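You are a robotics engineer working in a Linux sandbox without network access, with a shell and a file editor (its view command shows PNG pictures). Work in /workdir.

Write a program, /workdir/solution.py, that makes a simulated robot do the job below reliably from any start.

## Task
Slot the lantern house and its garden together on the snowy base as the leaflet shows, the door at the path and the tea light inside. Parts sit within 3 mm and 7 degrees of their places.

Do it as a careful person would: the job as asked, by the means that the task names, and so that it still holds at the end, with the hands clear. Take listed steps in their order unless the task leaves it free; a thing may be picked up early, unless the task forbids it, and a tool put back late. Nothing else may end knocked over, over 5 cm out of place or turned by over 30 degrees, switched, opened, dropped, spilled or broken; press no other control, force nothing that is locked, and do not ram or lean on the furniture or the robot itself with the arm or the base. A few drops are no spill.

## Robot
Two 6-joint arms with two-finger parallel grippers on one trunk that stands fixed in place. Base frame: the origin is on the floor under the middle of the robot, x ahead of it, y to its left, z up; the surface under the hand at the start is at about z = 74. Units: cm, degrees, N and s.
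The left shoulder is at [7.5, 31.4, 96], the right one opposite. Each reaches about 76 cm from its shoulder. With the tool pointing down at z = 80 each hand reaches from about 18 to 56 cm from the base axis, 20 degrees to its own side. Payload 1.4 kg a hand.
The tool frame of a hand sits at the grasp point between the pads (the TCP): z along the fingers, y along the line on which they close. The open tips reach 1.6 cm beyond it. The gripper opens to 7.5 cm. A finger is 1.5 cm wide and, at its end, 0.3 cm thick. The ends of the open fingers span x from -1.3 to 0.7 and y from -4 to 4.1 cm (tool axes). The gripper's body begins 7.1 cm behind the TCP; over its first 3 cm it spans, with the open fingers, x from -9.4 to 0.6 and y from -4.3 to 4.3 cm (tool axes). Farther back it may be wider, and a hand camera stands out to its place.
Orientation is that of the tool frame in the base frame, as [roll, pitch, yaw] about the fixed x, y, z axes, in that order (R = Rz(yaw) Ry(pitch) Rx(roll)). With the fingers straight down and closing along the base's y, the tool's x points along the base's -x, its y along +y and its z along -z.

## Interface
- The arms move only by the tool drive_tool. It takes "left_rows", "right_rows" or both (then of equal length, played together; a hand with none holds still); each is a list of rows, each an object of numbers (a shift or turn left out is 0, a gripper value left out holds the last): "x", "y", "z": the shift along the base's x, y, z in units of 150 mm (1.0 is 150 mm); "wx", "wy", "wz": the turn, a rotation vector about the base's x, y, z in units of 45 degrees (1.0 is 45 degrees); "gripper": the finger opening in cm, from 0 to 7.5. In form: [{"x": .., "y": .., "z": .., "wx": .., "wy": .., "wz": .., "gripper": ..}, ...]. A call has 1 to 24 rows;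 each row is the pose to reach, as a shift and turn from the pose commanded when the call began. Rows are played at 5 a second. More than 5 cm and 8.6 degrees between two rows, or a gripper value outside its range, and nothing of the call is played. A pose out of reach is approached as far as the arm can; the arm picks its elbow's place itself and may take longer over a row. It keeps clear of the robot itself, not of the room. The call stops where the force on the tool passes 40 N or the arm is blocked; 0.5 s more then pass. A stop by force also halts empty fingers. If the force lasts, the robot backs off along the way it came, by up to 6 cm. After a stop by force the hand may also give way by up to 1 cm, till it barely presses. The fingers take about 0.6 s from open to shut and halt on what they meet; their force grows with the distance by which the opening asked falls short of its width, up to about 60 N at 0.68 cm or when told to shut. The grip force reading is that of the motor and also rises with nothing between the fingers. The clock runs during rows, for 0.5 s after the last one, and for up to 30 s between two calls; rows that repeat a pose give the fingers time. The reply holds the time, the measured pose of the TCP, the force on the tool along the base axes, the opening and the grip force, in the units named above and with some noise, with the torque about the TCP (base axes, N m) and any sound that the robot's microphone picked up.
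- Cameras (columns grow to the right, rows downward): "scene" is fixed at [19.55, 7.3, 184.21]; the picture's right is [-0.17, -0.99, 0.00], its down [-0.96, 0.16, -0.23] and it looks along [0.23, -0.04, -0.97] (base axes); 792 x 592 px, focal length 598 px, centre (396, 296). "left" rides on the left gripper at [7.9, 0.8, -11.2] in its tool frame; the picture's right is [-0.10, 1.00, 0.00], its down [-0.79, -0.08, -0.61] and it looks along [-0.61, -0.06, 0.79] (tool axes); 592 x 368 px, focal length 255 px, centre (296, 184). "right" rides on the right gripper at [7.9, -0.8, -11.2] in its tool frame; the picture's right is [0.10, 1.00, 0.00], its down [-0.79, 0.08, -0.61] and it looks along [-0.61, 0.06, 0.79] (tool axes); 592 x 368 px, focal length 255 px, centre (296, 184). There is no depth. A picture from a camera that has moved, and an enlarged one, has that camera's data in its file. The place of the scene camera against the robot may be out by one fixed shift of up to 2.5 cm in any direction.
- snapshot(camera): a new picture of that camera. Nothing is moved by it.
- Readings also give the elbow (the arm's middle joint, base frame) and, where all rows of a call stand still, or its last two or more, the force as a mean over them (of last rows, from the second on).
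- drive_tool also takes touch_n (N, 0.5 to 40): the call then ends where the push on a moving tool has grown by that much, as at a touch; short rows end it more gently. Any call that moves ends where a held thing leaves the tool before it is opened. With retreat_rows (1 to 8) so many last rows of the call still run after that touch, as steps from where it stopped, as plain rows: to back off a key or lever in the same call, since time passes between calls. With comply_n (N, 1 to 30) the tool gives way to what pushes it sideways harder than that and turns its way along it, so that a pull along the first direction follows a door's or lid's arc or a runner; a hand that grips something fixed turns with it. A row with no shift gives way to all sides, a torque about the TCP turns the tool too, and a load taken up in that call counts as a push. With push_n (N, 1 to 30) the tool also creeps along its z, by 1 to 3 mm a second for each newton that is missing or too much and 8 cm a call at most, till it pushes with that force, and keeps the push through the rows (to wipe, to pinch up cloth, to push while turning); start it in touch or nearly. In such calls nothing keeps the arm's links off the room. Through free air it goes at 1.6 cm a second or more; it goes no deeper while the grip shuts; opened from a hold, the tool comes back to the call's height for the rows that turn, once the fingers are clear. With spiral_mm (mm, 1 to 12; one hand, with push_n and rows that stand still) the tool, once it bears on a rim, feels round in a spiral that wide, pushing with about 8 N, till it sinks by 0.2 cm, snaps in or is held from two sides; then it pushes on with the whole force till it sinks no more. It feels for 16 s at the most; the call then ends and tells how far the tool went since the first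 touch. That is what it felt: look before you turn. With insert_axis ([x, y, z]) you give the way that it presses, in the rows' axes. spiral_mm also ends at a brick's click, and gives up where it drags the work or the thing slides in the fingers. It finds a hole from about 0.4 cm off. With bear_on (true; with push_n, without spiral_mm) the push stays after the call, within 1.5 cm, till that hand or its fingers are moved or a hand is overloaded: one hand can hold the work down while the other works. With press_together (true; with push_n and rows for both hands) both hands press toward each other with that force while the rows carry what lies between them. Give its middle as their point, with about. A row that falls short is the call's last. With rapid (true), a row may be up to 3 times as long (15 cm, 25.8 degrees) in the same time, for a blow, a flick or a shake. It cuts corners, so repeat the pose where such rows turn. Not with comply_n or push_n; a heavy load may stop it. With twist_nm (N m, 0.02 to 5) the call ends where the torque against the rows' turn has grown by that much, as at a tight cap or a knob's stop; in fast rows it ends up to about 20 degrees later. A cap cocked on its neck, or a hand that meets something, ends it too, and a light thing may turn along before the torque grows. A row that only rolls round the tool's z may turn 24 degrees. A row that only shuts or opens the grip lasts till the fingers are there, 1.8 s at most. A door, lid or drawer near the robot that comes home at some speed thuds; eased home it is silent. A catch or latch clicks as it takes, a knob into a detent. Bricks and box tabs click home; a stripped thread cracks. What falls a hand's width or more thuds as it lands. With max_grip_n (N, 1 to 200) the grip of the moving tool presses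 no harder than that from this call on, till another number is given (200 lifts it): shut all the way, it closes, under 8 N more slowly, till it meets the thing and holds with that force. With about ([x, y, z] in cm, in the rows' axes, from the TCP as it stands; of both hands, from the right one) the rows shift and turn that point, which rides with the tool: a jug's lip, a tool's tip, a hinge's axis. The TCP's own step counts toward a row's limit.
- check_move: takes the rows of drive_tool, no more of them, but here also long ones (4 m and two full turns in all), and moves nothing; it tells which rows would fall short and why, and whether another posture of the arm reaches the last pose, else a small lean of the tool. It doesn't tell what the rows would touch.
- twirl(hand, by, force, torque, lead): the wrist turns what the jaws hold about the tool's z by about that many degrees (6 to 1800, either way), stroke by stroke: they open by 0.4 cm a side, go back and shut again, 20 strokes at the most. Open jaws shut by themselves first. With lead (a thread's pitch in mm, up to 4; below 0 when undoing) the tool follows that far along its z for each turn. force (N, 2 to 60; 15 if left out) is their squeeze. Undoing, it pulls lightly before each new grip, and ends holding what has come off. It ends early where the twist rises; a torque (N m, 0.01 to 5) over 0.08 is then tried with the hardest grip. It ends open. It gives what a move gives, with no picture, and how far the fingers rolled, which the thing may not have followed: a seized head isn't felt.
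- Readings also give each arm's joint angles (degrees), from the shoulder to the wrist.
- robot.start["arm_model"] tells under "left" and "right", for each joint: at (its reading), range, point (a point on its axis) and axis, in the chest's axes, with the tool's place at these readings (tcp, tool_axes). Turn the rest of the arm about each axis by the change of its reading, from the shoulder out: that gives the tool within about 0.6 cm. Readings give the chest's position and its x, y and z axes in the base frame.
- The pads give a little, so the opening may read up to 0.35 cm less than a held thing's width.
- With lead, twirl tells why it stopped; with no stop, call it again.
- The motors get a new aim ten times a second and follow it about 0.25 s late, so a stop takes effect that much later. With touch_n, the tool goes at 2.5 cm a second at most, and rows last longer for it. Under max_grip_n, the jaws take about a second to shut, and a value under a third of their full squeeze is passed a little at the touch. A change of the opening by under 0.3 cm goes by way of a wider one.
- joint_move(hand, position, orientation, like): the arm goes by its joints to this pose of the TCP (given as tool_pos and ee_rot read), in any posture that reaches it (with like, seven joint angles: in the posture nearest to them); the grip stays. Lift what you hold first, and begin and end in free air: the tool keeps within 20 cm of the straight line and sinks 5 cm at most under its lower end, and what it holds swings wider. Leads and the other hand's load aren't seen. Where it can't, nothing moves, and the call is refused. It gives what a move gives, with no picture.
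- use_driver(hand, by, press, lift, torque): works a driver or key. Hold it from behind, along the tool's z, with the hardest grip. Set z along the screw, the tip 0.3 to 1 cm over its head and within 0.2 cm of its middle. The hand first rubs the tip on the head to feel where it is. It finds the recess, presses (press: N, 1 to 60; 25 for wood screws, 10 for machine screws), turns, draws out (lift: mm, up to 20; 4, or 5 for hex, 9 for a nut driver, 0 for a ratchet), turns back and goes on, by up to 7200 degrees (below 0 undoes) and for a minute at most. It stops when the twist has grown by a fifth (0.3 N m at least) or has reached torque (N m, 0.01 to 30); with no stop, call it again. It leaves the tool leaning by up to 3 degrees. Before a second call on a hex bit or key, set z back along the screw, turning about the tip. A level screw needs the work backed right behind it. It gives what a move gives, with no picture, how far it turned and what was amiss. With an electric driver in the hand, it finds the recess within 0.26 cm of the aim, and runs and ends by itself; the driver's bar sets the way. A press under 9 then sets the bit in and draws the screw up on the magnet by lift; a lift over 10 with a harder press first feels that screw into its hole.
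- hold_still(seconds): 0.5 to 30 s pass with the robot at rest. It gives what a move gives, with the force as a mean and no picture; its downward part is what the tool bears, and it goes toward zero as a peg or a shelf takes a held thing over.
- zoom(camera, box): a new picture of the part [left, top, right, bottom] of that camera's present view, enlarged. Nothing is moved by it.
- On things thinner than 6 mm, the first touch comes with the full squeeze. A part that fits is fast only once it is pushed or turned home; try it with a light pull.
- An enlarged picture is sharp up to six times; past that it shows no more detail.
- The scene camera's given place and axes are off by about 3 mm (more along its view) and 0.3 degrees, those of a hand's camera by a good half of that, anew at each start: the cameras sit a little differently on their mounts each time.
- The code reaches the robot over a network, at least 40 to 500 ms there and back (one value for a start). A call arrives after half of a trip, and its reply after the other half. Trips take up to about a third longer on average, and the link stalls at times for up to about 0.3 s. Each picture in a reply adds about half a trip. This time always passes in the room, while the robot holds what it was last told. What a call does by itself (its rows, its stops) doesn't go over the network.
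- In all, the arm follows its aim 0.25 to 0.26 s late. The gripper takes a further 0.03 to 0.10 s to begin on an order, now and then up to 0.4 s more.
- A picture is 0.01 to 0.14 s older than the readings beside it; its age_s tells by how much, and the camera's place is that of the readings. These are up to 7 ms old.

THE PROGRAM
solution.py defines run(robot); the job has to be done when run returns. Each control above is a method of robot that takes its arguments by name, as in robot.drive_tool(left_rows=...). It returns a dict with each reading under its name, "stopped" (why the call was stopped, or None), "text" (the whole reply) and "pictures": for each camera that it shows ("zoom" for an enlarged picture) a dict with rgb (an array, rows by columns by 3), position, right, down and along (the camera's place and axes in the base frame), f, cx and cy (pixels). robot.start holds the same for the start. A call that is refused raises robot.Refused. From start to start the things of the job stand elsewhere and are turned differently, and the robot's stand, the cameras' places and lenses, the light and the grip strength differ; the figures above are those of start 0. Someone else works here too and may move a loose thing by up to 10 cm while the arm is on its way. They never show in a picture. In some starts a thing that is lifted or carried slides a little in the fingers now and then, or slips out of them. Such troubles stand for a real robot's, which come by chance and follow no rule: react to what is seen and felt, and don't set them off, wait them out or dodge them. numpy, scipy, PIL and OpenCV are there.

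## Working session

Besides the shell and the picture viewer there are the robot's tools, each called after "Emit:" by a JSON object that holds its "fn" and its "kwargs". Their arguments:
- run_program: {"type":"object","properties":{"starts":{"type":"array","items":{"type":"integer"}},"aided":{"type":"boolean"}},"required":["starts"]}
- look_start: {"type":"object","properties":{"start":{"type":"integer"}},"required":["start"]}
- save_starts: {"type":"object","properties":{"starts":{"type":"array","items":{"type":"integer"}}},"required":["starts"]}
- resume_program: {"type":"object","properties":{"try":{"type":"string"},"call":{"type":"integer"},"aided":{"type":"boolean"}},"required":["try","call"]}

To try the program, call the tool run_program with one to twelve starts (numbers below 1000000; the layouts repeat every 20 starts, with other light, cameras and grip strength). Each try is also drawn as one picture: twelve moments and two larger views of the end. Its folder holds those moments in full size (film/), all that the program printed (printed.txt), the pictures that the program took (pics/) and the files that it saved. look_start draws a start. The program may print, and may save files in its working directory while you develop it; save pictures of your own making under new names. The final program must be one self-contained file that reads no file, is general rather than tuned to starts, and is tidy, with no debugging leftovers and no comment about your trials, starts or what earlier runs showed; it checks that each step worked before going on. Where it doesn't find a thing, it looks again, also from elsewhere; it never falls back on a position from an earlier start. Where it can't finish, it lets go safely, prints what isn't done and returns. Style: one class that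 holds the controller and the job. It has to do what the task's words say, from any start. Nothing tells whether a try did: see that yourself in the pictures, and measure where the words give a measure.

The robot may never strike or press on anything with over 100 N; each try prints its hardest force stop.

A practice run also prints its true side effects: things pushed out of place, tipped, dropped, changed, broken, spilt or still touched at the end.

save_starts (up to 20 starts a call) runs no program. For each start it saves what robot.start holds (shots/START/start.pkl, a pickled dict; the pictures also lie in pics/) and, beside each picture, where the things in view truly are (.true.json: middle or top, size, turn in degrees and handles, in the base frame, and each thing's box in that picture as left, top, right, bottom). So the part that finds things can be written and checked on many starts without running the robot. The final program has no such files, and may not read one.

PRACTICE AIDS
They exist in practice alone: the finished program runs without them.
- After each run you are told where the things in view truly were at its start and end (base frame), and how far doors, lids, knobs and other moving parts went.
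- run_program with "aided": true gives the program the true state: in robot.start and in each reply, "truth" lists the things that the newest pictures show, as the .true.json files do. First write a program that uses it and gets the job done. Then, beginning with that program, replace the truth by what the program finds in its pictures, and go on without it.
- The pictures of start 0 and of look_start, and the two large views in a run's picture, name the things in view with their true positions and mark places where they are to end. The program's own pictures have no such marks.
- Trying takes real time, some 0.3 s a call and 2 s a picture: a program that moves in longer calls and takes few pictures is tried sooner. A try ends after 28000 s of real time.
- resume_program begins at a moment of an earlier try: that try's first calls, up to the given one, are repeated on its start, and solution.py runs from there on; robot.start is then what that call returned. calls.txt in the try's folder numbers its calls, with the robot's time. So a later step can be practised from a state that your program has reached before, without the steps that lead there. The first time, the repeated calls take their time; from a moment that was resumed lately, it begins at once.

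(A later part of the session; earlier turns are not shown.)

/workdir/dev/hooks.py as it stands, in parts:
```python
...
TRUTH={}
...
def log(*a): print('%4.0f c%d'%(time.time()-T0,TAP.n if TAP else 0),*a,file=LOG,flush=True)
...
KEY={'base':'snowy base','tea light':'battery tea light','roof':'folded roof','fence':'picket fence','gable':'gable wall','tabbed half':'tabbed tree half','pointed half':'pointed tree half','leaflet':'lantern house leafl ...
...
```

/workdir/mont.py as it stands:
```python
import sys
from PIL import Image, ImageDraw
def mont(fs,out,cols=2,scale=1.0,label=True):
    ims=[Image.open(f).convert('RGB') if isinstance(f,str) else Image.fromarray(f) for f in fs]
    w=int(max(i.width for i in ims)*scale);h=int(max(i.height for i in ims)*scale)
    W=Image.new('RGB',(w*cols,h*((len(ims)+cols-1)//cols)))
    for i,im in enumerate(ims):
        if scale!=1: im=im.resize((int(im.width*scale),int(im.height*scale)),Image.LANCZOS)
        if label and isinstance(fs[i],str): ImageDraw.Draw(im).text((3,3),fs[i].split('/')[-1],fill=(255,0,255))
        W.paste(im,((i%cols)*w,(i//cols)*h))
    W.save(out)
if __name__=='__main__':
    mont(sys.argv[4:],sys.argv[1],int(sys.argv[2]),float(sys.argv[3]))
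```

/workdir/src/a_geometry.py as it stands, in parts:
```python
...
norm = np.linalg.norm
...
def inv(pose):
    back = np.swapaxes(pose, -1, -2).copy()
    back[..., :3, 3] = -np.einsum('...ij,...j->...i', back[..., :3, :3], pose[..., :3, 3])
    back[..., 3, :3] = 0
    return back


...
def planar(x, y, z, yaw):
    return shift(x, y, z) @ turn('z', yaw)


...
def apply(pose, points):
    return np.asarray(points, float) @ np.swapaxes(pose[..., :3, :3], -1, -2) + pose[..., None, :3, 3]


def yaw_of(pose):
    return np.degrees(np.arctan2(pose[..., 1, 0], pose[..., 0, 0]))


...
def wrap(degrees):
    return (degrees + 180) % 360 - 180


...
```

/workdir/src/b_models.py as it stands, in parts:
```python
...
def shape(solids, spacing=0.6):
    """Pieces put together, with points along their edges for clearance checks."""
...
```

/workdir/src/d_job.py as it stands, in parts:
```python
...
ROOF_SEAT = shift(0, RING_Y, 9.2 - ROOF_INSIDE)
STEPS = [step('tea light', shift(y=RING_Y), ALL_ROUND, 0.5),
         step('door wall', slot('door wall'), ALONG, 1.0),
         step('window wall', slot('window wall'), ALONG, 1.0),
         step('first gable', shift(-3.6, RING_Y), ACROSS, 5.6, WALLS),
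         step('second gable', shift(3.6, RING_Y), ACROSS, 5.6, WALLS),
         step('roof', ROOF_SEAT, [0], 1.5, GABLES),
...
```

Emit:
{"fn": "run_program", "kwargs": {"starts": [20,21,23,24,25,26,29,31,32,34,37,38], "aided": true}}

```text
start 20: the program crashed; ended at 934 s after 652 calls; force stops 0; side effects: tea light is still touched; picture: runs/012_start20/film.png
truly, at the start (base frame, cm): snowy base middle [55.8, 13.0, 76.2], turned -102.0 degrees; battery tea light middle [65.5, 37.3, 76.3], turned -38.0 degrees; door wall middle [37.5, 33.5, 78.2], turned -90.0 degrees; window wall middle [43.0, 33.5, 78.2], turned -90.0 degrees; gable wall middle [40.5, -4.5, 79.5], turned 0.0 degrees; gable wall middle [40.5, -9.7, 79.5], turned 0.0 degrees; folded roof middle [37.7, -22.6, 77.9], turned 98.0 degrees; chimney middle [67.6, -13.4, 75.3], turned -64.0 degrees; tabbed tree half middle [48.5, 38.0, 78.8], turned -90.0 degrees; pointed tree half middle [38.5, -15.2, 79.0], turned 0.0 degrees; tabbed tree half middle [48.5, 29.5, 78.8], turned -90.0 degrees; pointed tree half middle [47.0, -15.2, 79.0], turned 0.0 degrees; picket fence middle [54.5, 37.5, 76.8], turned -90.0 degrees; snowman middle [54.5, 29.0, 78.1], turned -90.0 degrees
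truly, at the end (base frame, cm): snowy base middle [42.6, 12.2, 76.2], turned 72.0 degrees; battery tea light middle [23.3, 47.1, 99.2], turned -39.0 degrees; door wall middle [37.5, 33.5, 78.2], turned -90.0 degrees; window wall middle [43.0, 33.5, 78.2], turned -90.0 degrees; gable wall middle [40.5, -4.5, 79.5], turned 0.0 degrees; gable wall middle [40.5, -9.7, 79.5], turned 0.0 degrees; folded roof middle [37.7, -22.6, 77.9], turned 98.0 degrees; chimney middle [67.6, -13.4, 75.3], turned -64.0 degrees; tabbed tree half middle [48.5, 38.0, 78.8], turned -90.0 degrees; pointed tree half middle [38.5, -15.2, 79.0], turned 0.0 degrees; tabbed tree half middle [48.5, 29.5, 78.8], turned -90.0 degrees; pointed tree half middle [47.0, -15.2, 79.0], turned 0.0 degrees; picket fence middle [54.5, 37.5, 76.8], turned -90.0 degrees; snowman middle [54.5, 29.0, 78.1], turned -90.0 degrees
the base slipped out of the fingers; looking again
the base slipped out of the fingers; looking again
the base slipped out of the fingers; looking again
the tea light did not go in
the tea light did not go in
the tea light did not go in
the tea light did not go in
FAILED tea light
BUILT, not done: {'tea light'}
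Traceback (most recent call last):
  File "solution.py", line 1793, in run
    final(b)
    ^^^^^
NameError: name 'final' is not defined

start 21: the program crashed; ended at 684 s after 498 calls; force stops 0; side effects: none; picture: runs/012_start21/film.png
truly, at the start (base frame, cm): snowy base middle [47.6, -0.2, 76.2], turned 177.0 degrees; battery tea light middle [61.5, 29.2, 76.3], turned 117.0 degrees; door wall middle [33.4, 24.3, 78.2], turned -91.0 degrees; window wall middle [38.9, 24.3, 78.2], turned -91.0 degrees; gable wall middle [35.9, -13.7, 79.5], turned -1.0 degrees; gable wall middle [35.8, -18.9, 79.5], turned -1.0 degrees; folded roof middle [52.0, -25.3, 78.3], turned 92.0 degrees; chimney middle [56.1, 11.8, 76.9], turned 30.0 degrees; tabbed tree half middle [44.4, 28.7, 78.8], turned -91.0 degrees; pointed tree half middle [33.8, -24.4, 79.0], turned -1.0 degrees; tabbed tree half middle [44.3, 20.2, 78.8], turned -91.0 degrees; pointed tree half middle [42.3, -24.5, 79.0], turned -1.0 degrees; picket fence middle [50.4, 28.1, 76.8], turned -91.0 degrees; snowman middle [50.3, 19.7, 78.1], turned -91.0 degrees
truly, at the end (base frame, cm): snowy base middle [38.6, 0.6, 76.2], turned 150.0 degrees; battery tea light middle [37.4, -1.6, 78.8], turned 94.0 degrees; window wall middle [36.0, -4.0, 79.4], turned -31.0 degrees; gable wall middle [40.5, -3.4, 81.7], turned 60.0 degrees; folded roof middle [37.5, -1.6, 85.1], turned 150.0 degrees; chimney middle [56.1, 11.8, 76.9], turned 30.0 degrees; pointed tree half middle [33.8, -24.4, 79.0], turned -1.0 degrees; tabbed tree half middle [44.3, 20.2, 78.8], turned -91.0 degrees; pointed tree half middle [42.3, -24.5, 79.0], turned -1.0 degrees; picket fence middle [50.4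, 28.1, 76.8], turned -91.0 degrees; snowman middle [50.3, 19.7, 78.1], turned -91.0 degrees; teal project board middle [45.1, 2.7, 74.9], turned -91.0 degrees; lantern house leaflet middle [77.4, 2.1, 87.3], turned -79.0 degrees
the base slipped out of the fingers; looking again
the tea light was not found
EXC
Traceback (most recent call last):
  File "solution.py", line 1793, in run
    final(b)
    ^^^^^
NameError: name 'final' is not defined

start 23: the program crashed; ended at 1149 s after 802 calls; force stops 0; side effects: none; picture: runs/012_start23/film.png
truly, at the start (base frame, cm): snowy base middle [34.0, 11.0, 76.2], turned -3.0 degrees; battery tea light middle [50.1, 25.7, 76.2], turned 94.0 degrees; door wall middle [21.6, 29.0, 78.2], turned -88.0 degrees; window wall middle [27.1, 29.2, 78.2], turned -88.0 degrees; gable wall middle [25.9, -8.9, 79.5], turned 2.0 degrees; gable wall middle [26.0, -14.1, 79.5], turned 2.0 degrees; folded roof middle [33.2, -27.3, 77.9], turned 160.0 degrees; chimney middle [42.8, -14.1, 76.9], turned -20.0 degrees; tabbed tree half middle [32.5, 33.9, 78.8], turned -88.0 degrees; pointed tree half middle [24.2, -19.6, 79.0], turned 2.0 degrees; tabbed tree half middle [32.7, 25.4, 78.8], turned -88.0 degrees; pointed tree half middle [32.7, -19.4, 79.0], turned 2.0 degrees; picket fence middle [38.5, 33.6, 76.8], turned -88.0 degrees; snowman middle [38.7, 25.1, 78.1], turned -88.0 degrees; teal project board middle [34.3, 7.9, 74.9], turned -88.0 degrees; lantern house leaflet middle [65.6, 1.6, 87.3], turned -88.0 degrees
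truly, at the end (base frame, cm): snowy base middle [34.0, 11.0, 76.2], turned -3.0 degrees; battery tea light middle [34.1, 13.5, 78.8], turned 120.0 degrees; door wall middle [34.0, 10.7, 79.4], turned -3.0 degrees; window wall middle [34.2, 16.3, 79.4], turned -3.0 degrees; gable wall middle [30.5, 13.7, 81.7], turned -93.0 degrees; gable wall middle [37.7, 13.4, 81.7], turned -93.0 degrees; folded roof middle [34.1, 13.5, 85.2], turned -3.0 degrees; chimney middle [36.1, 13.4, 87.7], turned -3.0 degrees; tabbed tree half middle [42.2, 9.4, 80.0], turned 177.0 degrees; pointed tree half middle [24.2, -19.6, 79.0], turned 2.0 degrees; tabbed tree half middle [25.9, 14.9, 80.0], turned -3.0 degrees; pointed tree half middle [25.9, 15.0, 81.2], turned 87.0 degrees; picket fence middle [28.5, 5.5, 78.1], turned 177.0 degrees; snowman middle [36.7, 5.3, 79.3], turned -3.0 degrees
the tea light slipped out of the fingers
the tea light was not found
no hand can bring the tea light to its place
no hand can bring the tea light to its place
FAILED tea light
no hand can bring the second pointed half to its place
no hand can bring the second pointed half to its place
no hand can bring the second pointed half to its place
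no hand can bring the second pointed half to its place
FAILED second pointed half
BUILT, not done: {'second pointed half', 'tea light'}
Traceback (most recent call last):
  File "solution.py", line 1793, in run
    final(b)
    ^^^^^
NameError: name 'final' is not defined

start 24: the program crashed; ended at 1539 s after 1124 calls; force stops 0; side effects: none; picture: runs/012_start24/film.png
truly, at the start (base frame, cm): snowy base middle [43.5, 9.4, 76.2], turned 94.0 degrees; battery tea light middle [58.0, 12.1, 76.6], turned -76.0 degrees; door wall middle [36.2, 29.3, 78.2], turned -91.0 degrees; window wall middle [41.7, 29.2, 78.2], turned -91.0 degrees; gable wall middle [38.4, -8.8, 79.5], turned -1.0 degrees; gable wall middle [38.3, -14.0, 79.5], turned -1.0 degrees; folded roof middle [44.1, -28.6, 77.9], turned -128.0 degrees; chimney middle [58.6, 18.1, 76.9], turned -43.0 degrees; tabbed tree half middle [47.3, 33.5, 78.8], turned -91.0 degrees; pointed tree half middle [36.2, -19.4, 79.0], turned -1.0 degrees; tabbed tree half middle [47.1, 25.0, 78.8], turned -91.0 degrees; pointed tree half middle [44.7, -19.6, 79.0], turned -1.0 degrees; picket fence middle [53.3, 32.9, 76.8], turned -91.0 degrees; snowman middle [53.1, 24.4, 78.1], turned -91.0 degrees
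truly, at the end (base frame, cm): snowy base middle [40.8, 7.1, 76.2], turned 118.0 degrees; door wall middle [41.1, 7.3, 79.4], turned -62.0 degrees; window wall middle [36.2, 4.6, 79.4], turned 118.0 degrees; gable wall middle [40.3, 2.8, 81.7], turned 28.0 degrees; gable wall middle [37.0, 9.1, 81.7], turned 28.0 degrees; folded roof middle [38.7, 5.8, 85.1], turned 118.0 degrees; chimney middle [58.6, 18.1, 76.9], turned -43.0 degrees; tabbed tree half middle [38.0, 15.0, 80.0], turned 118.0 degrees; pointed tree half middle [38.1, 15.0, 81.2], turned 27.0 degrees; tabbed tree half middle [41.6, -1.8, 80.0], turned -63.0 degrees; pointed tree half middle [41.5, -1.8, 81.2], turned 27.0 degrees; picket fence middle [48.4, 5.2, 78.1], turned 118.0 degrees; snowman middle [44.4, 12.4, 79.3], turned 118.0 degrees
the base slipped out of the fingers; looking again
the base is not where it was; looking again
FAILED roof
the fence is not where it was
the fence is not where it was
the fence is not where it was
FAILED fence
BUILT, not done: {'roof', 'chimney', 'fence'}
Traceback (most recent call last):
  File "solution.py", line 1793, in run
    final(b)
    ^^^^^
NameError: name 'final' is not defined

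start 25: the program crashed; ended at 494 s after 255 calls; force stops 0; side effects: none; picture: runs/012_start25/film.png
truly, at the start (base frame, cm): snowy base middle [50.6, 6.1, 76.2], turned -19.0 degrees; battery tea light middle [65.6, 23.8, 76.3], turned 98.0 degrees; door wall middle [37.5, 28.5, 78.2], turned -90.0 degrees; window wall middle [43.0, 28.5, 78.2], turned -90.0 degrees; gable wall middle [40.5, -9.5, 79.5], turned 0.0 degrees; gable wall middle [40.5, -14.7, 79.5], turned 0.0 degrees; folded roof middle [59.7, -18.1, 78.3], turned -132.0 degrees; chimney middle [58.5, -8.2, 76.9], turned 2.0 degrees; tabbed tree half middle [48.5, 33.0, 78.8], turned -90.0 degrees; pointed tree half middle [38.5, -20.2, 79.0], turned 0.0 degrees; tabbed tree half middle [48.5, 24.5, 78.8], turned -90.0 degrees; pointed tree half middle [47.0, -20.2, 79.0], turned 0.0 degrees; picket fence middle [54.5, 32.5, 76.8], turned -90.0 degrees; snowman middle [54.5, 24.0, 78.1], turned -90.0 degrees; teal project board middle [49.5, 7.0, 74.9], turned -90.0 degrees
truly, at the end (base frame, cm): snowy base middle [49.2, 5.8, 76.2], turned -10.0 degrees; battery tea light middle [65.6, 23.8, 76.3], turned 98.0 degrees; door wall middle [37.5, 28.5, 78.2], turned -90.0 degrees; window wall middle [43.0, 28.5, 78.2], turned -90.0 degrees; gable wall middle [40.5, -9.5, 79.5], turned 0.0 degrees; gable wall middle [40.5, -14.7, 79.5], turned 0.0 degrees; folded roof middle [59.7, -18.1, 78.3], turned -132.0 degrees; chimney middle [58.5, -8.2, 76.9], turned 2.0 degrees; tabbed tree half middle [48.5, 33.0, 78.8], turned -90.0 degrees; pointed tree half middle [38.5, -20.2, 79.0], turned 0.0 degrees; tabbed tree half middle [48.5, 24.5, 78.8], turned -90.0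 degrees; pointed tree half middle [47.0, -20.2, 79.0], turned 0.0 degrees; picket fence middle [54.5, 32.5, 76.8], turned -90.0 degrees; snowman middle [54.5, 24.0, 78.1], turned -90.0 degrees; teal project board middle [49.5, 7.0, 74.9], turned -90.0 degrees
the base slipped out of the fingers; looking again
the base slipped out of the fingers; looking again
the base slipped out of the fingers; looking again
the base slipped out of the fingers; looking again
the base slipped out of the fingers; looking again
the base slipped out of the fingers; looking again
the base slipped out of the fingers; looking again
EXC
Traceback (most recent call last):
  File "solution.py", line 1793, in run
    final(b)
    ^^^^^
NameError: name 'final' is not defined

start 26: the program crashed; ended at 228 s after 127 calls; force stops 0; side effects: none; picture: runs/012_start26/film.png
truly, at the start (base frame, cm): snowy base middle [40.1, 10.8, 76.2], turned 5.0 degrees; battery tea light middle [55.4, 37.9, 76.6], turned 137.0 degrees; door wall middle [29.7, 29.7, 78.2], turned -89.0 degrees; window wall middle [35.2, 29.8, 78.2], turned -89.0 degrees; gable wall middle [33.3, -8.2, 79.5], turned 1.0 degrees; gable wall middle [33.4, -13.4, 79.5], turned 1.0 degrees; folded roof middle [46.8, -4.1, 78.3], turned -179.0 degrees; chimney middle [60.4, 13.0, 76.0], turned -113.0 degrees; tabbed tree half middle [40.7, 34.4, 78.8], turned -89.0 degrees; pointed tree half middle [31.5, -19.0, 79.0], turned 1.0 degrees; tabbed tree half middle [40.8, 25.9, 78.8], turned -89.0 degrees; pointed tree half middle [40.0, -18.8, 79.0], turned 1.0 degrees; picket fence middle [46.7, 34.0, 76.8], turned -89.0 degrees; snowman middle [46.8, 25.5, 78.1], turned -89.0 degrees; teal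 project board middle [42.1, 8.4, 74.9], turned -89.0 degrees
truly, at the end (base frame, cm): snowy base middle [35.9, 6.9, 76.2], turned 111.0 degrees; battery tea light middle [55.4, 37.9, 76.6], turned 137.0 degrees; door wall middle [29.7, 29.7, 78.2], turned -89.0 degrees; window wall middle [35.2, 29.8, 78.2], turned -89.0 degrees; gable wall middle [33.3, -8.2, 79.5], turned 1.0 degrees; gable wall middle [33.4, -13.4, 79.5], turned 1.0 degrees; folded roof middle [42.8, -30.6, 77.5], turned -179.0 degrees; chimney middle [60.4, 13.0, 76.0], turned -113.0 degrees; tabbed tree half middle [40.7, 34.4, 78.8], turned -89.0 degrees; pointed tree half middle [31.5, -19.0, 79.0], turned 1.0 degrees; tabbed tree half middle [40.8, 25.9, 78.8], turned -89.0 degrees; pointed tree half middle [40.0, -18.8, 79.0], turned 1.0 degrees; picket fence middle [46.7, 34.0, 76.8], turned -89.0 degrees; snowman middle [46.8, 25.5, 78.1], turned -89.0 degrees; teal project board middle [42.1, 8.4, 74.9], turned -89.0 degrees; lantern house leaflet middle [77.4, 0.9, 87.3], turned -79.0 degrees
the base is not where it was; looking again
EXC
Traceback (most recent call last):
  File "solution.py", line 1793, in run
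    final(b)
    ^^^^^
NameError: name 'final' is not defined

start 29: the program crashed; ended at 204 s after 111 calls; force stops 0; side effects: lantern chimney on the floor; picture: runs/012_start29/film.png
truly, at the start (base frame, cm): snowy base middle [62.0, 10.7, 76.2], turned 91.0 degrees; battery tea light middle [64.4, 37.6, 76.6], turned 113.0 degrees; door wall middle [40.1, 29.4, 78.2], turned -86.0 degrees; window wall middle [45.6, 29.7, 78.2], turned -86.0 degrees; gable wall middle [45.4, -8.3, 79.5], turned 4.0 degrees; gable wall middle [45.8, -13.5, 79.5], turned 4.0 degrees; folded roof middle [63.8, -10.9, 78.3], turned 104.0 degrees; chimney middle [44.8, 20.5, 76.9], turned -23.0 degrees; tabbed tree half middle [50.8, 34.6, 78.8], turned -86.0 degrees; pointed tree half middle [44.1, -19.2, 79.0], turned 4.0 degrees; tabbed tree half middle [51.3, 26.1, 78.8], turned -86.0 degrees; pointed tree half middle [52.6, -18.6, 79.0], turned 4.0 degrees; picket fence middle [56.8, 34.4, 76.8], turned -86.0 degrees; snowman middle [57.3, 26.0, 78.1], turned -86.0 degrees
truly, at the end (base frame, cm): snowy base middle [45.0, 7.6, 76.2], turned 122.0 degrees; battery tea light middle [64.4, 37.6, 76.6], turned 113.0 degrees; door wall middle [40.1, 29.4, 78.2], turned -86.0 degrees; window wall middle [45.5, 29.7, 78.2], turned -86.0 degrees; gable wall middle [45.4, -8.3, 79.5], turned 4.0 degrees; gable wall middle [45.8, -13.5, 79.5], turned 4.0 degrees; folded roof middle [63.8, -10.9, 78.3], turned 104.0 degrees; chimney middle [52.6, -39.1, 1.1], turned -55.0 degrees; tabbed tree half middle [50.8, 34.6, 78.8], turned -86.0 degrees; pointed tree half middle [44.1, -19.2, 79.0], turned 4.0 degrees; tabbed tree half middle [51.3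, 26.1, 78.8], turned -86.0 degrees; pointed tree half middle [52.6, -18.6, 79.0], turned 4.0 degrees; picket fence middle [56.8, 34.4, 76.8], turned -86.0 degrees; snowman middle [57.3, 26.0, 78.1], turned -86.0 degrees; teal project board middle [53.4, 8.7, 74.9], turned -86.0 degrees
the left arm was stopped on its way
EXC
Traceback (most recent call last):
  File "solution.py", line 1793, in run
    final(b)
    ^^^^^
NameError: name 'final' is not defined

start 31: the program crashed; ended at 903 s after 693 calls; force stops 0; side effects: none; picture: runs/012_start31/film.png
truly, at the start (base frame, cm): snowy base middle [33.5, 9.4, 76.1], turned -170.0 degrees; battery tea light middle [53.9, 33.6, 76.6], turned -7.0 degrees; door wall middle [28.3, 34.0, 78.2], turned -88.0 degrees; window wall middle [33.8, 34.2, 78.2], turned -88.0 degrees; gable wall middle [32.6, -3.8, 79.5], turned 2.0 degrees; gable wall middle [32.8, -9.0, 79.5], turned 2.0 degrees; folded roof middle [44.5, -22.1, 77.9], turned 117.0 degrees; chimney middle [54.2, -13.6, 76.9], turned 156.0 degrees; tabbed tree half middle [39.1, 38.9, 78.8], turned -88.0 degrees; pointed tree half middle [31.0, -14.6, 79.0], turned 2.0 degrees; tabbed tree half middle [39.4, 30.4, 78.8], turned -88.0 degrees; pointed tree half middle [39.5, -14.3, 79.0], turned 2.0 degrees; picket fence middle [45.1, 38.6, 76.8], turned -88.0 degrees; snowman middle [45.4, 30.2, 78.1], turned -88.0 degrees; teal project board middle [41.0, 13.0, 74.9], turned -88.0 degrees; lantern house leaflet middle [72.4, 14.9, 87.3], turned -93.0 degrees
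truly, at the end (base frame, cm): snowy base middle [33.5, 9.4, 76.1], turned -170.0 degrees; door wall middle [33.4, 9.7, 79.3], turned -170.0 degrees; window wall middle [34.4, 4.2, 79.3], turned -170.0 degrees; gable wall middle [37.4, 7.5, 81.6], turned -80.0 degrees; folded roof middle [34.0, 6.9, 85.1], turned -170.0 degrees; chimney middle [32.0, 6.6, 87.6], turned -170.0 degrees; tabbed tree half middle [25.0, 9.2, 79.8], turned -170.0 degrees; tabbed tree half middle [42.2, 7.4, 80.0], turned -170.0 degrees; pointed tree half middle [42.2, 7.4, 81.2], turned 100.0 degrees; picket fence middle [37.6, 16.0, 78.0], turned -170.0 degrees; snowman middle [29.5, 14.4, 79.1], turned -170.0 degrees
BUILT, not done: set()
Traceback (most recent call last):
  File "solution.py", line 1793, in run
    final(b)
    ^^^^^
NameError: name 'final' is not defined

start 32: the program crashed; ended at 1903 s after 1085 calls; force stops 0; side effects: none; picture: runs/012_start32/film.png
truly, at the start (base frame, cm): snowy base middle [35.5, 0.3, 76.2], turned 172.0 degrees; battery tea light middle [52.9, 18.5, 76.6], turned 173.0 degrees; door wall middle [28.8, 27.0, 78.2], turned -95.0 degrees; window wall middle [34.3, 26.6, 78.2], turned -95.0 degrees; gable wall middle [28.6, -11.1, 79.5], turned -5.0 degrees; gable wall middle [28.1, -16.3, 79.5], turned -5.0 degrees; folded roof middle [45.8, -18.6, 78.3], turned -95.0 degrees; chimney middle [24.6, -29.3, 75.3], turned 174.0 degrees; tabbed tree half middle [40.2, 30.6, 78.8], turned -95.0 degrees; pointed tree half middle [25.7, -21.6, 79.0], turned -5.0 degrees; tabbed tree half middle [39.4, 22.1, 78.8], turned -95.0 degrees; pointed tree half middle [34.1, -22.3, 79.0], turned -5.0 degrees; picket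 fence middle [46.1, 29.6, 76.8], turned -95.0 degrees; snowman middle [45.4, 21.1, 78.1], turned -95.0 degrees; teal project board middle [38.9, 4.6, 74.9], turned -95.0 degrees; lantern house leaflet middle [71.7, -2.4, 87.3], turned -94.0 degrees
truly, at the end (base frame, cm): snowy base middle [35.5, 0.3, 76.2], turned 172.0 degrees; battery tea light middle [35.0, -2.1, 78.8], turned 116.0 degrees; door wall middle [35.5, 0.5, 79.4], turned -8.0 degrees; window wall middle [34.6, -5.0, 79.4], turned -8.0 degrees; gable wall middle [38.6, -2.8, 81.7], turned 82.0 degrees; gable wall middle [31.5, -1.8, 81.7], turned 82.0 degrees; folded roof middle [35.1, -2.3, 85.1], turned 172.0 degrees; chimney middle [24.6, -29.3, 75.3], turned 174.0 degrees; tabbed tree half middle [27.4, 2.7, 80.0], turned 172.0 degrees; pointed tree half middle [27.4, 2.7, 81.2], turned 81.0 degrees; tabbed tree half middle [43.1, -4.5, 80.0], turned -8.0 degrees; pointed tree half middle [43.1, -4.5, 81.2], turned 81.0 degrees; picket fence middle [41.4, 5.2, 78.1], turned 172.0 degrees; snowman middle [33.3, 6.2, 79.3], turned 172.0 degrees
the roof slipped out of the fingers
no hand can bring the chimney to its place
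no hand can bring the chimney to its place
no hand can bring the chimney to its place
no hand can bring the chimney to its place
FAILED chimney
the second tabbed half did not go in
the second tabbed half did not go in
BUILT, not done: {'chimney'}
Traceback (most recent call last):
  File "solution.py", line 1793, in run
    final(b)
    ^^^^^
NameError: name 'final' is not defined

start 34: the program crashed; ended at 1225 s after 900 calls; force stops 0; side effects: none; picture: runs/012_start34/film.png
truly, at the start (base frame, cm): snowy base middle [50.7, 1.9, 76.2], turned 115.0 degrees; battery tea light middle [61.0, 26.7, 76.2], turned -100.0 degrees; door wall middle [32.5, 23.5, 78.2], turned -90.0 degrees; window wall middle [38.0, 23.5, 78.2], turned -90.0 degrees; gable wall middle [35.5, -14.5, 79.5], turned 0.0 degrees; gable wall middle [35.5, -19.7, 79.5], turned 0.0 degrees; folded roof middle [60.3, -26.5, 77.9], turned -15.0 degrees; chimney middle [38.6, -32.5, 75.3], turned -162.0 degrees; tabbed tree half middle [43.5, 28.0, 78.8], turned -90.0 degrees; pointed tree half middle [33.5, -25.2, 79.0], turned 0.0 degrees; tabbed tree half middle [43.5, 19.5, 78.8], turned -90.0 degrees; pointed tree half middle [42.0, -25.2, 79.0], turned 0.0 degrees; picket fence middle [49.5, 27.5, 76.8], turned -90.0 degrees; snowman middle [49.5, 19.0, 78.1], turned -90.0 degrees; teal project board middle [44.5, 2.0, 74.9], turned -90.0 degrees
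truly, at the end (base frame, cm): snowy base middle [35.7, 2.1, 76.2], turned 120.0 degrees; door wall middle [36.0, 2.3, 79.4], turned -60.0 degrees; window wall middle [31.2, -0.5, 79.4], turned -60.0 degrees; gable wall middle [35.5, -2.2, 81.7], turned 31.0 degrees; gable wall middle [31.8, 4.0, 81.7], turned 31.0 degrees; folded roof middle [33.7, 0.8, 85.1], turned 120.0 degrees; chimney middle [38.6, -32.5, 75.3], turned -162.0 degrees; tabbed tree half middle [32.6, 9.9, 80.0], turned -59.0 degrees; pointed tree half middle [32.6, 10.0, 81.2], turned 31.0 degrees; tabbed tree half middle [36.9, -6.8, 80.0], turned -60.0 degrees; pointed tree half middle [36.9, -6.7, 81.2], turned 30.0 degrees; picket fence middle [43.4, 0.6, 78.1], turned -60.0 degrees; snowman middle [39.0, 7.6, 79.3], turned 121.0 degrees
FAILED roof
the base is not where it was
the base is not where it was
BUILT, not done: {'chimney', 'roof'}
Traceback (most recent call last):
  File "solution.py", line 1793, in run
    final(b)
    ^^^^^
NameError: name 'final' is not defined

start 37: the program crashed; ended at 1295 s after 908 calls; force stops 0; side effects: lantern roof on the floor; picture: runs/012_start37/film.png
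truly, at the start (base frame, cm): snowy base middle [52.1, 9.0, 76.2], turned 93.0 degrees; battery tea light middle [64.0, 22.3, 76.6], turned 35.0 degrees; door wall middle [40.3, 33.4, 78.2], turned -88.0 degrees; window wall middle [45.8, 33.7, 78.2], turned -88.0 degrees; gable wall middle [44.9, -4.4, 79.5], turned 2.0 degrees; gable wall middle [45.1, -9.6, 79.5], turned 2.0 degrees; folded roof middle [63.0, -17.5, 77.9], turned -147.0 degrees; chimney middle [70.7, 7.1, 76.0], turned 136.0 degrees; tabbed tree half middle [51.1, 38.4, 78.8], turned -88.0 degrees; pointed tree half middle [43.3, -15.2, 79.0], turned 2.0 degrees; tabbed tree half middle [51.5, 29.9, 78.8], turned -88.0 degrees; pointed tree half middle [51.8, -14.8, 79.0], turned 2.0 degrees; picket fence middle [57.2, 38.1, 76.8], turned -88.0 degrees; snowman middle [57.5, 29.6, 78.1], turned -88.0 degrees
truly, at the end (base frame, cm): snowy base middle [46.7, 10.8, 76.2], turned 104.0 degrees; battery tea light middle [44.2, 10.2, 78.8], turned -6.0 degrees; door wall middle [47.0, 10.9, 79.4], turned 104.0 degrees; window wall middle [41.6, 9.5, 79.4], turned 104.0 degrees; gable wall middle [45.2, 6.7, 81.7], turned 15.0 degrees; gable wall middle [43.4, 13.7, 81.7], turned 14.0 degrees; folded roof middle [57.9, -27.5, 2.1], turned 14.0 degrees; chimney middle [70.7, 7.1, 76.0], turned 136.0 degrees; tabbed tree half middle [45.9, 19.1, 80.0], turned 104.0 degrees; pointed tree half middle [45.9, 19.1, 81.2], turned 14.0 degrees; tabbed tree half middle [45.4, 1.9, 80.0], turned -76.0 degrees; pointed tree half middle [45.4, 1.9, 81.2], turned 14.0 degrees; picket fence middle [53.6, 7.1, 78.1], turned 104.0 degrees; snowman middle [51.4, 15.1, 79.3], turned 104.0 degrees
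the roof is not where it was
the roof was not found
the roof was not found
FAILED roof
BUILT, not done: {'roof', 'chimney'}
Traceback (most recent call last):
  File "solution.py", line 1793, in run
    final(b)
    ^^^^^
NameError: name 'final' is not defined

start 38: the program crashed; ended at 695 s after 341 calls; force stops 0; side effects: lantern chimney on the floor; picture: runs/012_start38/film.png
truly, at the start (base frame, cm): snowy base middle [48.5, 2.0, 76.2], turned -90.0 degrees; battery tea light middle [60.9, 26.4, 76.6], turned 73.0 degrees; door wall middle [37.5, 23.5, 78.2], turned -90.0 degrees; window wall middle [43.0, 23.5, 78.2], turned -90.0 degrees; gable wall middle [40.5, -14.5, 79.5], turned 0.0 degrees; gable wall middle [40.5, -19.7, 79.5], turned 0.0 degrees; folded roof middle [50.2, -32.9, 77.9], turned 8.0 degrees; chimney middle [36.3, -4.8, 76.9], turned -152.0 degrees; tabbed tree half middle [48.5, 28.0, 78.8], turned -90.0 degrees; pointed tree half middle [38.5, -25.2, 79.0], turned 0.0 degrees; tabbed tree half middle [48.5, 19.5, 78.8], turned -90.0 degrees; pointed tree half middle [47.0, -25.2, 79.0], turned 0.0 degrees; picket fence middle [54.5, 27.5, 76.8], turned -90.0 degrees; snowman middle [54.5, 19.0, 78.1], turned -90.0 degrees; teal project board middle [49.5, 2.0, 74.9], turned -90.0 degrees
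truly, at the end (base frame, cm): snowy base middle [38.6, 1.6, 76.1], turned 149.0 degrees; battery tea light middle [60.9, 26.4, 76.6], turned 73.0 degrees; door wall middle [37.5, 23.5, 78.2], turned -90.0 degrees; window wall middle [43.0, 23.5, 78.2], turned -90.0 degrees; gable wall middle [40.5, -14.5, 79.5], turned 0.0 degrees; gable wall middle [40.5, -19.7, 79.5], turned 0.0 degrees; folded roof middle [50.2, -32.9, 77.9], turned 8.0 degrees; chimney middle [43.5, -5.6, 1.3], turned -60.0 degrees; tabbed tree half middle [48.5, 28.0, 78.8], turned -90.0 degrees; pointed tree half middle [38.5, -25.2, 79.0], turned 0.0 degrees; tabbed tree half middle [48.5, 19.5, 78.8], turned -90.0 degrees; pointed tree half middle [47.0, -25.2, 79.0], turned 0.0 degrees; picket fence middle [54.5, 27.5, 76.8], turned -90.0 degrees; snowman middle [54.5, 19.0, 78.1], turned -90.0 degrees; teal project board middle [49.5, 2.0, 74.9], turned -90.0 degrees; lantern house leaflet middle [80.0, -3.8, 87.3], turned -89.0 degrees
the base slipped out of the fingers; looking again
the base slipped out of the fingers; looking again
the base slipped out of the fingers; looking again
the base slipped out of the fingers; looking again
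the base slipped out of the fingers; looking again
EXC
Traceback (most recent call last):
  File "solution.py", line 1793, in run
    final(b)
    ^^^^^
NameError: name 'final' is not defined
```

```bash
cd /workdir; cat >> dev/hooks.py <<'EOF'
def final(b):
    B0=TRUTH.get('snowy base')
    if not B0: return
    P=planar(*B0[0]['centre'][:2],B0[0]['centre'][2]+0.9,B0[0]['yaw'])
    for st in STEPS:
        it=b.parts[st.name]; n=st.name.replace('first ','').replace('second ',''); L=TRUTH.get(KEY.get(n,n),[])
        seat=(ROOF_SEAT if st.on=='roof' else np.eye(4))@st.seats[0]; c=apply(seat,[(it.shape.low+it.shape.high)/2])[0]
        if not L: continue
        Q=apply(inv(P),[t['centre'] for t in L])-c; i=norm(Q,axis=1).argmin()
        log('FINAL',st.name,Q[i],'yaw %.0f tilt %s'%(wrap(L[i]['yaw']-B0[0]['yaw']-yaw_of(seat)),L[i]['tilt']))
EOF
cat > dev/brief.sh <<'EOF'
#!/bin/bash
grep -E 'STEP|!|fail|seated|released|False|NO WAY|Error|NOTE' $1/log.txt | grep -v 'changed by as much' | cut -c6-${2:-150} | sed 's/  */ /g'
EOF
for s in 25 26 29 38; do echo == $s; dev/brief.sh runs/012_start$s 170 | head -24; done
```

```text
== 25
c35 STEP slide left [ 1.06 -1. 2.25 0.02 -0.02 -18.61] [ -7. 0. 2.2 0. -0. -75. ] []
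c53 ! stopped in row 7 (left hand): the held thing left the tool
c53 NOTE the base slipped out of the fingers
c66 STEP slide left [ 1.1 -0.95 2.21 -0.02 -0.01 -18.69] [ -9. 0. 2.2 0. 0. 120. ] []
c81 ! stopped in row 10 (left hand): the held thing left the tool
c81 NOTE the base slipped out of the fingers
c94 STEP slide left [ 0.91 -1.08 2.32 -0.01 -0. -17.7 ] [ -9. 0. 2.2 -0. -0. 120. ] []
c115 ! stopped in row 10 (left hand): the held thing left the tool
c115 NOTE the base slipped out of the fingers
c128 STEP slide left [ 1.03 -0.98 2.28 -0.02 -0.05 -17.9 ] [ -9. 0. 2.2 -0. 0. 120. ] []
c152 ! stopped in row 10 (left hand): the held thing left the tool
c152 NOTE the base slipped out of the fingers
c165 STEP slide left [ 0.74 -0.99 2.22 0. 0.01 -16.52] [ -9. 0. 2.2 -0. 0. 120. ] []
c180 ! stopped in row 12 (left hand): the held thing left the tool
c180 NOTE the base slipped out of the fingers
c193 STEP slide left [ 0.13 -1.04 2.17 0.03 0.02 -12.85] [ -9. 0. 2.2 0. -0. 120. ] []
c211 ! stopped in row 11 (left hand): the held thing left the tool
c211 NOTE the base slipped out of the fingers
c224 STEP slide left [ -0.31 -1.31 2.31 0.05 0.01 -10.23] [ -9. -0. 2.2 0. -0. 120. ] []
c242 ! stopped in row 10 (left hand): the held thing left the tool
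c242 NOTE the base slipped out of the fingers
aise RuntimeError(f'the {name} could not be put in place')
meError: the base could not be put in place
== 26
c27 STEP slide left [-1.96 2.12 2.43 -0.01 0.01 4.41] [ -7. -2. 2.2 -0. 0. 150. ] ['roof']
c27 STEP roof board right 0.8 [ -0.3 0. 5.4 15.69 -0. 179.32]
c63 seated [-0.02 0.01 0.17 0.2 -0.16 -0.02] F [0.9, 0.3, 2.3]
c69 released [-0.08 -0.1 0.12 1.09 0.02 0.19] 0.71
c69 STEP slide left [-1.96 2.12 2.43 -0.01 0.01 4.41] [ -7. -2. 2.2 -0. 0. 150. ] []
c98 ! left hand out of reach, approached as far as the arm can: row 1 (row 1: the arm can't take that pose from this posture; short by 0.0 cm and 4.0 degree
c102 NOTE the base is not where it was
c116 STEP slide None [ -6.22 -1.68 2.39 0.02 0.02 110.17] [ -6.22 -1.68 2.39 0.02 0.02 110.17] []
c116 STEP tea light base left 2.5 [ 0.07 0. 0.78 -2.62 -9.77 -29.92]
== 29
c27 STEP slide left [ 8.64 1.46 2.21 -0.02 -0.03 87.8 ] [ -9. 0. 2.2 0. 0. 120. ] ['chimney']
c27 STEP chimney board left 0.6 [ 0. 0. 2.3 0. -10. 0. ]
c72 seated [-0.17 -0.02 -0.37 0.16 0.53 0.04] F [-0.8, 1.3, 1.7]
c73 ! heard: thud
c78 released [ 0.37 0.08 -0.02 0.91 0.04 -0.57] 0.02
c78 STEP slide left [ 8.64 1.46 2.21 -0.02 -0.03 87.8 ] [ -9. 0. 2.2 0. 0. 120. ] []
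c105 STEP tea light base left 4.1 [ 0.2 0. 0.92 -3.93 -29.83 -14.65]
c108 ! stops so far: 1 | stopped in row 3 (left hand): the arm was blocked
c108 NOTE the left arm was stopped on its way
c109 ! stops so far: 1
c110 ! stops so far: 1
c111 ! stops so far: 2 | stopped in row 14 (left hand): the arm was blocked
aise InterruptedError(f'the {arm.hand} arm was stopped on its way')
ruptedError: the left arm was stopped on its way
aise InterruptedError(f'the {arm.hand} arm was stopped on its way')
ruptedError: the left arm was stopped on its way
== 38
c34 STEP slide left [ -1.06 -0.13 2.37 -0.01 -0.02 -90.01] [ -7. -2. 2.2 -0. -0. -75. ] ['chimney']
c34 STEP chimney board right 0.5 [ 0. 0. 2.3 0. -0. 0. ]
c74 seated [ 0. 0. -0.21 -0.04 -0. 0.31] F [-0.8, -1.0, -0.1]
c75 ! heard: thud
c80 released [-0.07 -0.26 -0.02 0.54 -0.54 0.2 ] 0.00
c80 STEP slide left [ -1.06 -0.13 2.37 -0.01 -0.02 -90.01] [ -9. -0. 2.2 -0. 0. 120. ] []
c96 ! stopped in row 11 (left hand): the held thing left the tool
c96 NOTE the base slipped out of the fingers
c125 STEP slide left [ -2.11 -0.68 2.36 0.02 0.02 -104.53] [ -9. 0. 2.2 0. 0. 120. ] []
c141 ! stopped in row 11 (left hand): the held thing left the tool
c141 NOTE the base slipped out of the fingers
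c169 STEP slide left [ -2.18 -0.69 2.5 -0. -0.02 -104.66] [ -9. 0. 2.2 0. 0. 120. ] []
c188 ! stopped in row 12 (left hand): the held thing left the tool
c188 NOTE the base slipped out of the fingers
c217 STEP slide left [ -2.12 -0.73 2.36 -0.02 0.01 -105.3 ] [ -9. -0. 2.2 -0. 0. 120. ] []
c236 ! stopped in row 11 (left hand): the held thing left the tool
c236 NOTE the base slipped out of the fingers
c264 STEP slide left [ -2.08 -0.87 2.29 -0.01 -0.01 -106.53] [ -9. 0. 2.2 0. 0. 120. ] []
c283 ! stopped in row 15 (left hand): the held thing left the tool
c283 NOTE the base slipped out of the fingers
c310 STEP slide right [ -2.88 -1.29 2.33 -0. -0.01 -115.42] [ -9. -0. 2.2 -0. 0. 120. ] []
aise RuntimeError(f'the {name} could not be put in place')
meError: the base could not be put in place
```

```bash
cd /workdir; grep -A14 'c69 STEP slide' runs/012_start26/log.txt | cut -c1-200 | tail -8;  grep -A12 'c98 ' runs/012_start26/log.txt | cut -c1-200| head -8; tail -12 runs/012_start26/log.txt | cut -c1-160; echo; grep -A16 'c66 STEP slide' runs/012_start25/log.txt | cut -c1-200; python3 - <<'EOF'
import sys; sys.path.insert(0,'/workdir')
from mont import mont
import glob
L=[sorted(glob.glob('/workdir/runs/012_start%d/film/*'%s))[k] for s,k in ((29,3),(29,6),(29,-1),(38,1),(37,5),(25,2))]
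print(L)
mont(L,'/tmp/m.png',3,0.7)
EOF
```

```text
 340 c86   look left True [ 0.05 -0.04  0.    0.08 -0.02 -0.19] board 0.71/297
 340 c86        base 0.83/729 [-0.01 -0.01 -0.   -0.    0.   -0.01] err [0.04 0.02 0.28] yaw 4.2/4.1 tilt 0.0/0
 346 c89   look left True [-0.1  -0.08  0.01  0.05 -0.09  0.17] board 0.72/293
 346 c89        base 0.82/725 [ 0.01  0.02 -0.   -0.    0.    0.03] err [0.05 0.05 0.28] yaw 4.2/4.1 tilt 0.0/0
 356 c93   look left True [ 0.03 -0.06 -0.03  0.01  0.02 -0.04] board 0.69/283
 356 c93        base 0.83/755 [-0.   -0.01 -0.   -0.    0.   -0.04] err [0.05 0.04 0.28] yaw 4.2/4.1 tilt 0.0/0
 389 c98    ! left hand out of reach, approached as far as the arm can: row 1 (row 1: the arm can't take that pose from this posture; short by 0.0 cm and 4.0 degree
 409 c102   look left True [-0.02 -0.03  0.28  0.11 -0.31 -0.21] board 0.79/810
 389 c98    ! left hand out of reach, approached as far as the arm can: row 1 (row 1: the arm can't take that pose from this posture; short by 0.0 cm and 4.0 degree
 409 c102   look left True [-0.02 -0.03  0.28  0.11 -0.31 -0.21] board 0.79/810
 409 c102        base 0.06/515 [ 0.31 -0.14  0.   -0.   -0.   -1.15] err [-1.86  0.73  0.05] yaw 145.5/110.1 tilt 0.0/0
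 409 c102 NOTE the base is not where it was
 419 c106   look left True [-0.01 -0.06 -0.04  0.12 -0.07 -0.04] board 0.79/414
 419 c106        base 0.15/139 [-0.16 -0.19  0.    0.   -0.    0.37] err [-1.63  0.8   0.05] yaw 145.9/110.1 tilt 0.0/0
 419 c106        roof 0.66/27 [ 0.06 -0.02 -0.01 -0.06  0.11  0.46] err [-0.12  0.21  0.06] yaw -179.4/-179.9 tilt 1.0/0
 419 c106        chimney 1.00/14 [ 0.08  0.03 -0.    0.33  0.21  0.5 ] err [ 0.07  0.03 -0.11] yaw -113.4/-113.9 tilt 0.9/0
  File "solution.py", line 1027, in call
    self.reply = self.robot.drive_tool(**{arm.hand + '_rows': rows}, **options)
                 ~~~~~~~~~~~~~~~~~~~~~^^^^^^^^^^^^^^^^^^^^^^^^^^^^^^^^^^^^^^^^^
  File "solution.py", line 1701, in g
    rep=f(**kw); s.n+=1; s.pics+=k in('snapshot','zoom'); s.note(rep)
           ~~~~~~~~~~~~^^
Refused: row 2 steps farther than a row can; nothing moved


 291 c66 STEP slide left [  1.1   -0.95   2.21  -0.02  -0.01 -18.69] [ -9.    0.    2.2   0.    0.  120. ] []
 312 c72   look left True [ 0.07 -0.14  0.09 -0.11  0.4  -0.04] board 0.96/402
 312 c72        base 0.92/509 [ 0.    0.07  0.   -0.    0.   -0.17] err [0.02 0.02 0.06] yaw -18.9/-19.0 tilt 0.0/0
 321 c76   look left True [-0.   -0.03 -0.01 -0.19  0.18 -0.05] board 0.92/251
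 321 c76        base 0.85/720 [-0.   -0.01  0.   -0.    0.   -0.03] err [0.02 0.   0.06] yaw -18.9/-19.0 tilt 0.0/0
 331 c79   look left True [ 0.01 -0.05  0.02 -0.12  0.15 -0.09] board 0.93/255
 331 c79        base 0.86/740 [ 0.    0.01  0.   -0.    0.   -0.  ] err [0.02 0.01 0.06] yaw -18.9/-19.0 tilt 0.0/0
 339 c81    ! stopped in row 10 (left hand): the held thing left the tool
 339 c81 NOTE the base slipped out of the fingers
 345 c85   look left True [-0.04 -0.01 -0.05 -0.11 -0.12 -0.04] board 0.72/371
 346 c85        chimney 0.96/11 [-0.01  0.02 -0.01 -0.02 -0.21  0.05] err [-0.06  0.02 -0.03] yaw 3.1/2.0 tilt 0.7/0
 347 c85   recognise base [-28.25 -32.25] 0.16/48 err [-34.84 -29.31  -0.64] yaw 89.6/-18.0 tilt 0.0/0 1.7s
 355 c85   recognise base [ 1.75 -1.25] 1.00/110 err [-0.12  0.02  0.17] yaw -17.8/-18.0 tilt 0.0/0 7.1s
 365 c88   look right True [-0.05  0.01  0.02  0.01 -0.19  0.03] board 0.88/278
 365 c88        base 0.83/33 [ 0.03 -0.19 -0.    0.   -0.    0.01] err [-0.15 -0.16  0.17] yaw -17.8/-18.0 tilt 0.0/0
 365 c88        roof 0.91/41 [ 0.2  -0.07 -0.06  0.22  0.29  0.58] err [-0.93 -0.18  0.8 ] yaw -132.1/-132.0 tilt 0.9/0
 365 c88        chimney 1.00/14 [-0.01  0.01 -0.    0.25 -0.11 -0.1 ] err [-0.07  0.02 -0.03] yaw 3.0/2.0 tilt 0.7/0
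['/workdir/runs/012_start29/film/03_45s.png', '/workdir/runs/012_start29/film/06_97s.png', '/workdir/runs/012_start29/film/11_204s.png', '/workdir/runs/012_start38/film/01_25s.png', '/workdir/runs/012_start37/film/05_313s.png', '/workdir/runs/012_start25/film/02_50s.png']
```

View /tmp/m.png

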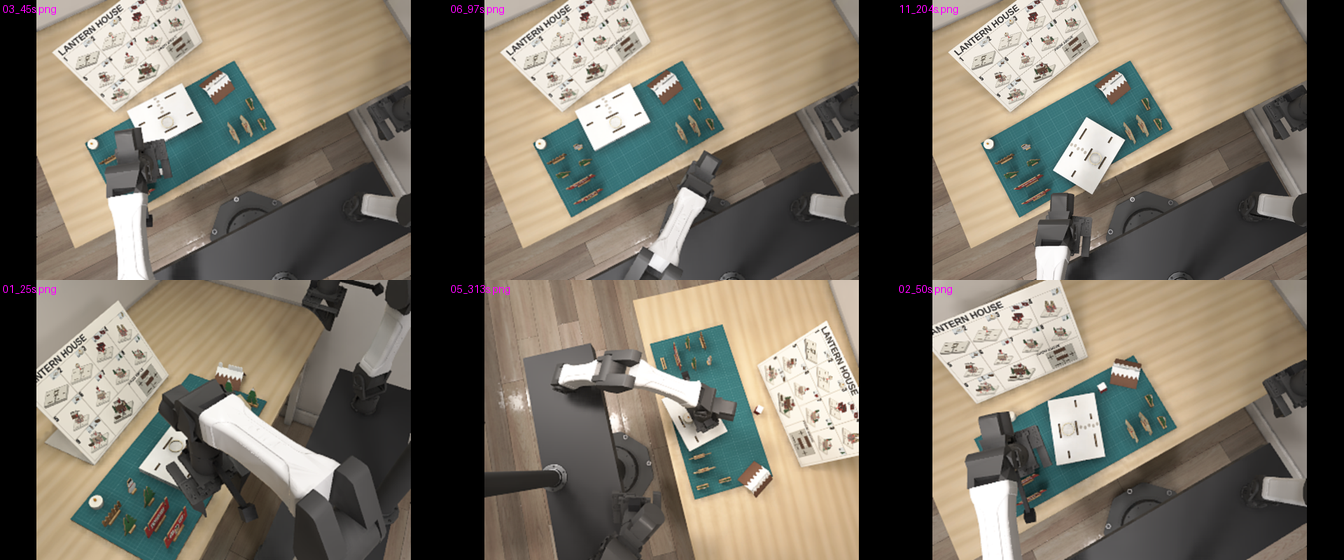

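```bash
cd /workdir; grep -B12 -m1 'robot_link' runs/012_start26/log.txt | grep -E 'line' | cut -c1-100; echo == 20; dev/brief.sh runs/012_start20 130 | sed -n '1,22p'; echo == 21; dev/brief.sh runs/012_start21 130 | grep -v -E 'seated|released' ; tail -7 runs/012_start21/log.txt | cut -c1-150; grep -E ' line ' runs/012_start21/log.txt | cut -c1-80
```

```text
  File "solution.py", line 1505, in settle
  File "solution.py", line 1040, in play
  File "solution.py", line 1027, in call
  File "solution.py", line 1701, in g
== 20
c29 STEP slide left [ 6.23 0.88 2.25 -0.01 0.02 -101.57] [ -7. -2. 2.2 -0. -0. -105. ] ['chimney']
c47 ! stopped in row 5 (left hand): the held thing left the tool
c47 NOTE the base slipped out of the fingers
c60 STEP slide left [ 6.02 0.89 2.22 0.01 -0. -101.94] [ -7. -2. 2.2 0. 0. -105. ] ['chimney']
c78 ! stopped in row 8 (left hand): the held thing left the tool
c78 NOTE the base slipped out of the fingers
c91 STEP slide left [ 3.95 0.13 2.26 -0.02 0.01 -104.45] [-7. -0. 2.2 0. 0. 75. ] ['chimney']
c93 ! left hand out of reach, approached as far as the arm can: row 22 (row 22: joint 4 at its end (1 is at the shoulder);
c111 ! stopped in row 20 (left hand): the held thing left the tool
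c111 NOTE the base slipped out of the fingers
c124 STEP slide left [-5.75 -0.4 2.38 0.01 0.02 2.99] [-7. 0. 2.2 0. -0. 75. ] ['chimney']
c154 STEP tea light base left 6.3 [ 0.35 0. 1.09 -7.85 -59.64 -13.6 ]
c200 seated [ 0.17 -0.21 0.55 -0.67 -0.18 -0.16] F [-1.8, 0.2, 3.4]
c210 seated [ 0.22 -0.12 0.56 -0.9 -0.66 0.39] F [0.1, 0.1, 1.5]
c226 seated [ 0.23 -0.03 0.55 -0.74 -0.42 0.21] F [-0.6, 1.3, 2.4]
c246 seated [ 0.24 -0.33 0.52 -1.09 -0.62 0.11] F [-0.7, 0.3, 2.9]
c259 seated [ 0.33 -0.09 0.51 -0.42 -0.37 0.21] F [-1.3, 1.0, 2.4]
c279 seated [ 0.06 -0.21 0.57 -0.9 -0.48 -0.09] F [-1.2, 1.0, 4.9]
c280 NOTE the tea light did not go in
c293 STEP tea light base left 4.3 [ 0.91 -0.31 0.89 -9.94 -60.62 -10.97]
c319 seated [ 0.25 -0.23 0.54 -0.96 -0.69 0.13] F [-0.9, 0.0, 4.5]
c339 seated [ 0.36 -0.23 0.55 -0.47 -0.53 0.29] F [-0.3, 1.3, 4.0]
== 21
c65 STEP slide right [ 2.46 -2.91 2.24 0.02 -0.01 177.97] [ -7. -2. 2.2 0. 0. 150. ] []
c82 ! stopped in row 5 (right hand): the held thing left the tool
c82 NOTE the base slipped out of the fingers
c132 STEP slide right [ 2.44 -2.88 2.12 0.02 -0.01 177.97] [ -7. -2. 2.2 0. -0. 150. ] []
c157 NOTE the tea light was not found
c181 STEP tea light base left 3.9 [ 0.29 0. 1.03 0. -47. 0. ]
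c249 STEP door wall base left 0.7 [ 0. 0. 4.6 0. -10. 0. ]
c304 STEP window wall base left 0.7 [ 0. 0. 4.6 0. -10. 0. ]
c352 STEP first gable base right 0.9 [ 0. 0. 7. 0. -10. 0.]
c398 STEP second gable base right 0.8 [ 0. 0. 7. 0. -10. 0.]
c444 STEP roof base right 1.2 [ -0.3 0. 5.4 15.69 -0. 179.32]
c487 STEP chimney roof left 1.4 [ 0. 0. 2.3 0. -20. 0. ]
           ~~~~~~~~~~~~^^
Refused: row 1 steps farther than a row can; nothing moved

  File "solution.py", line 1782, in run
  File "solution.py", line 1663, in fit
  File "solution.py", line 1615, in deliver
  File "solution.py", line 1556, in take
  File "solution.py", line 1540, in grip
  File "solution.py", line 1505, in settle
  File "solution.py", line 1040, in play
  File "solution.py", line 1027, in call
  File "solution.py", line 1701, in g
```

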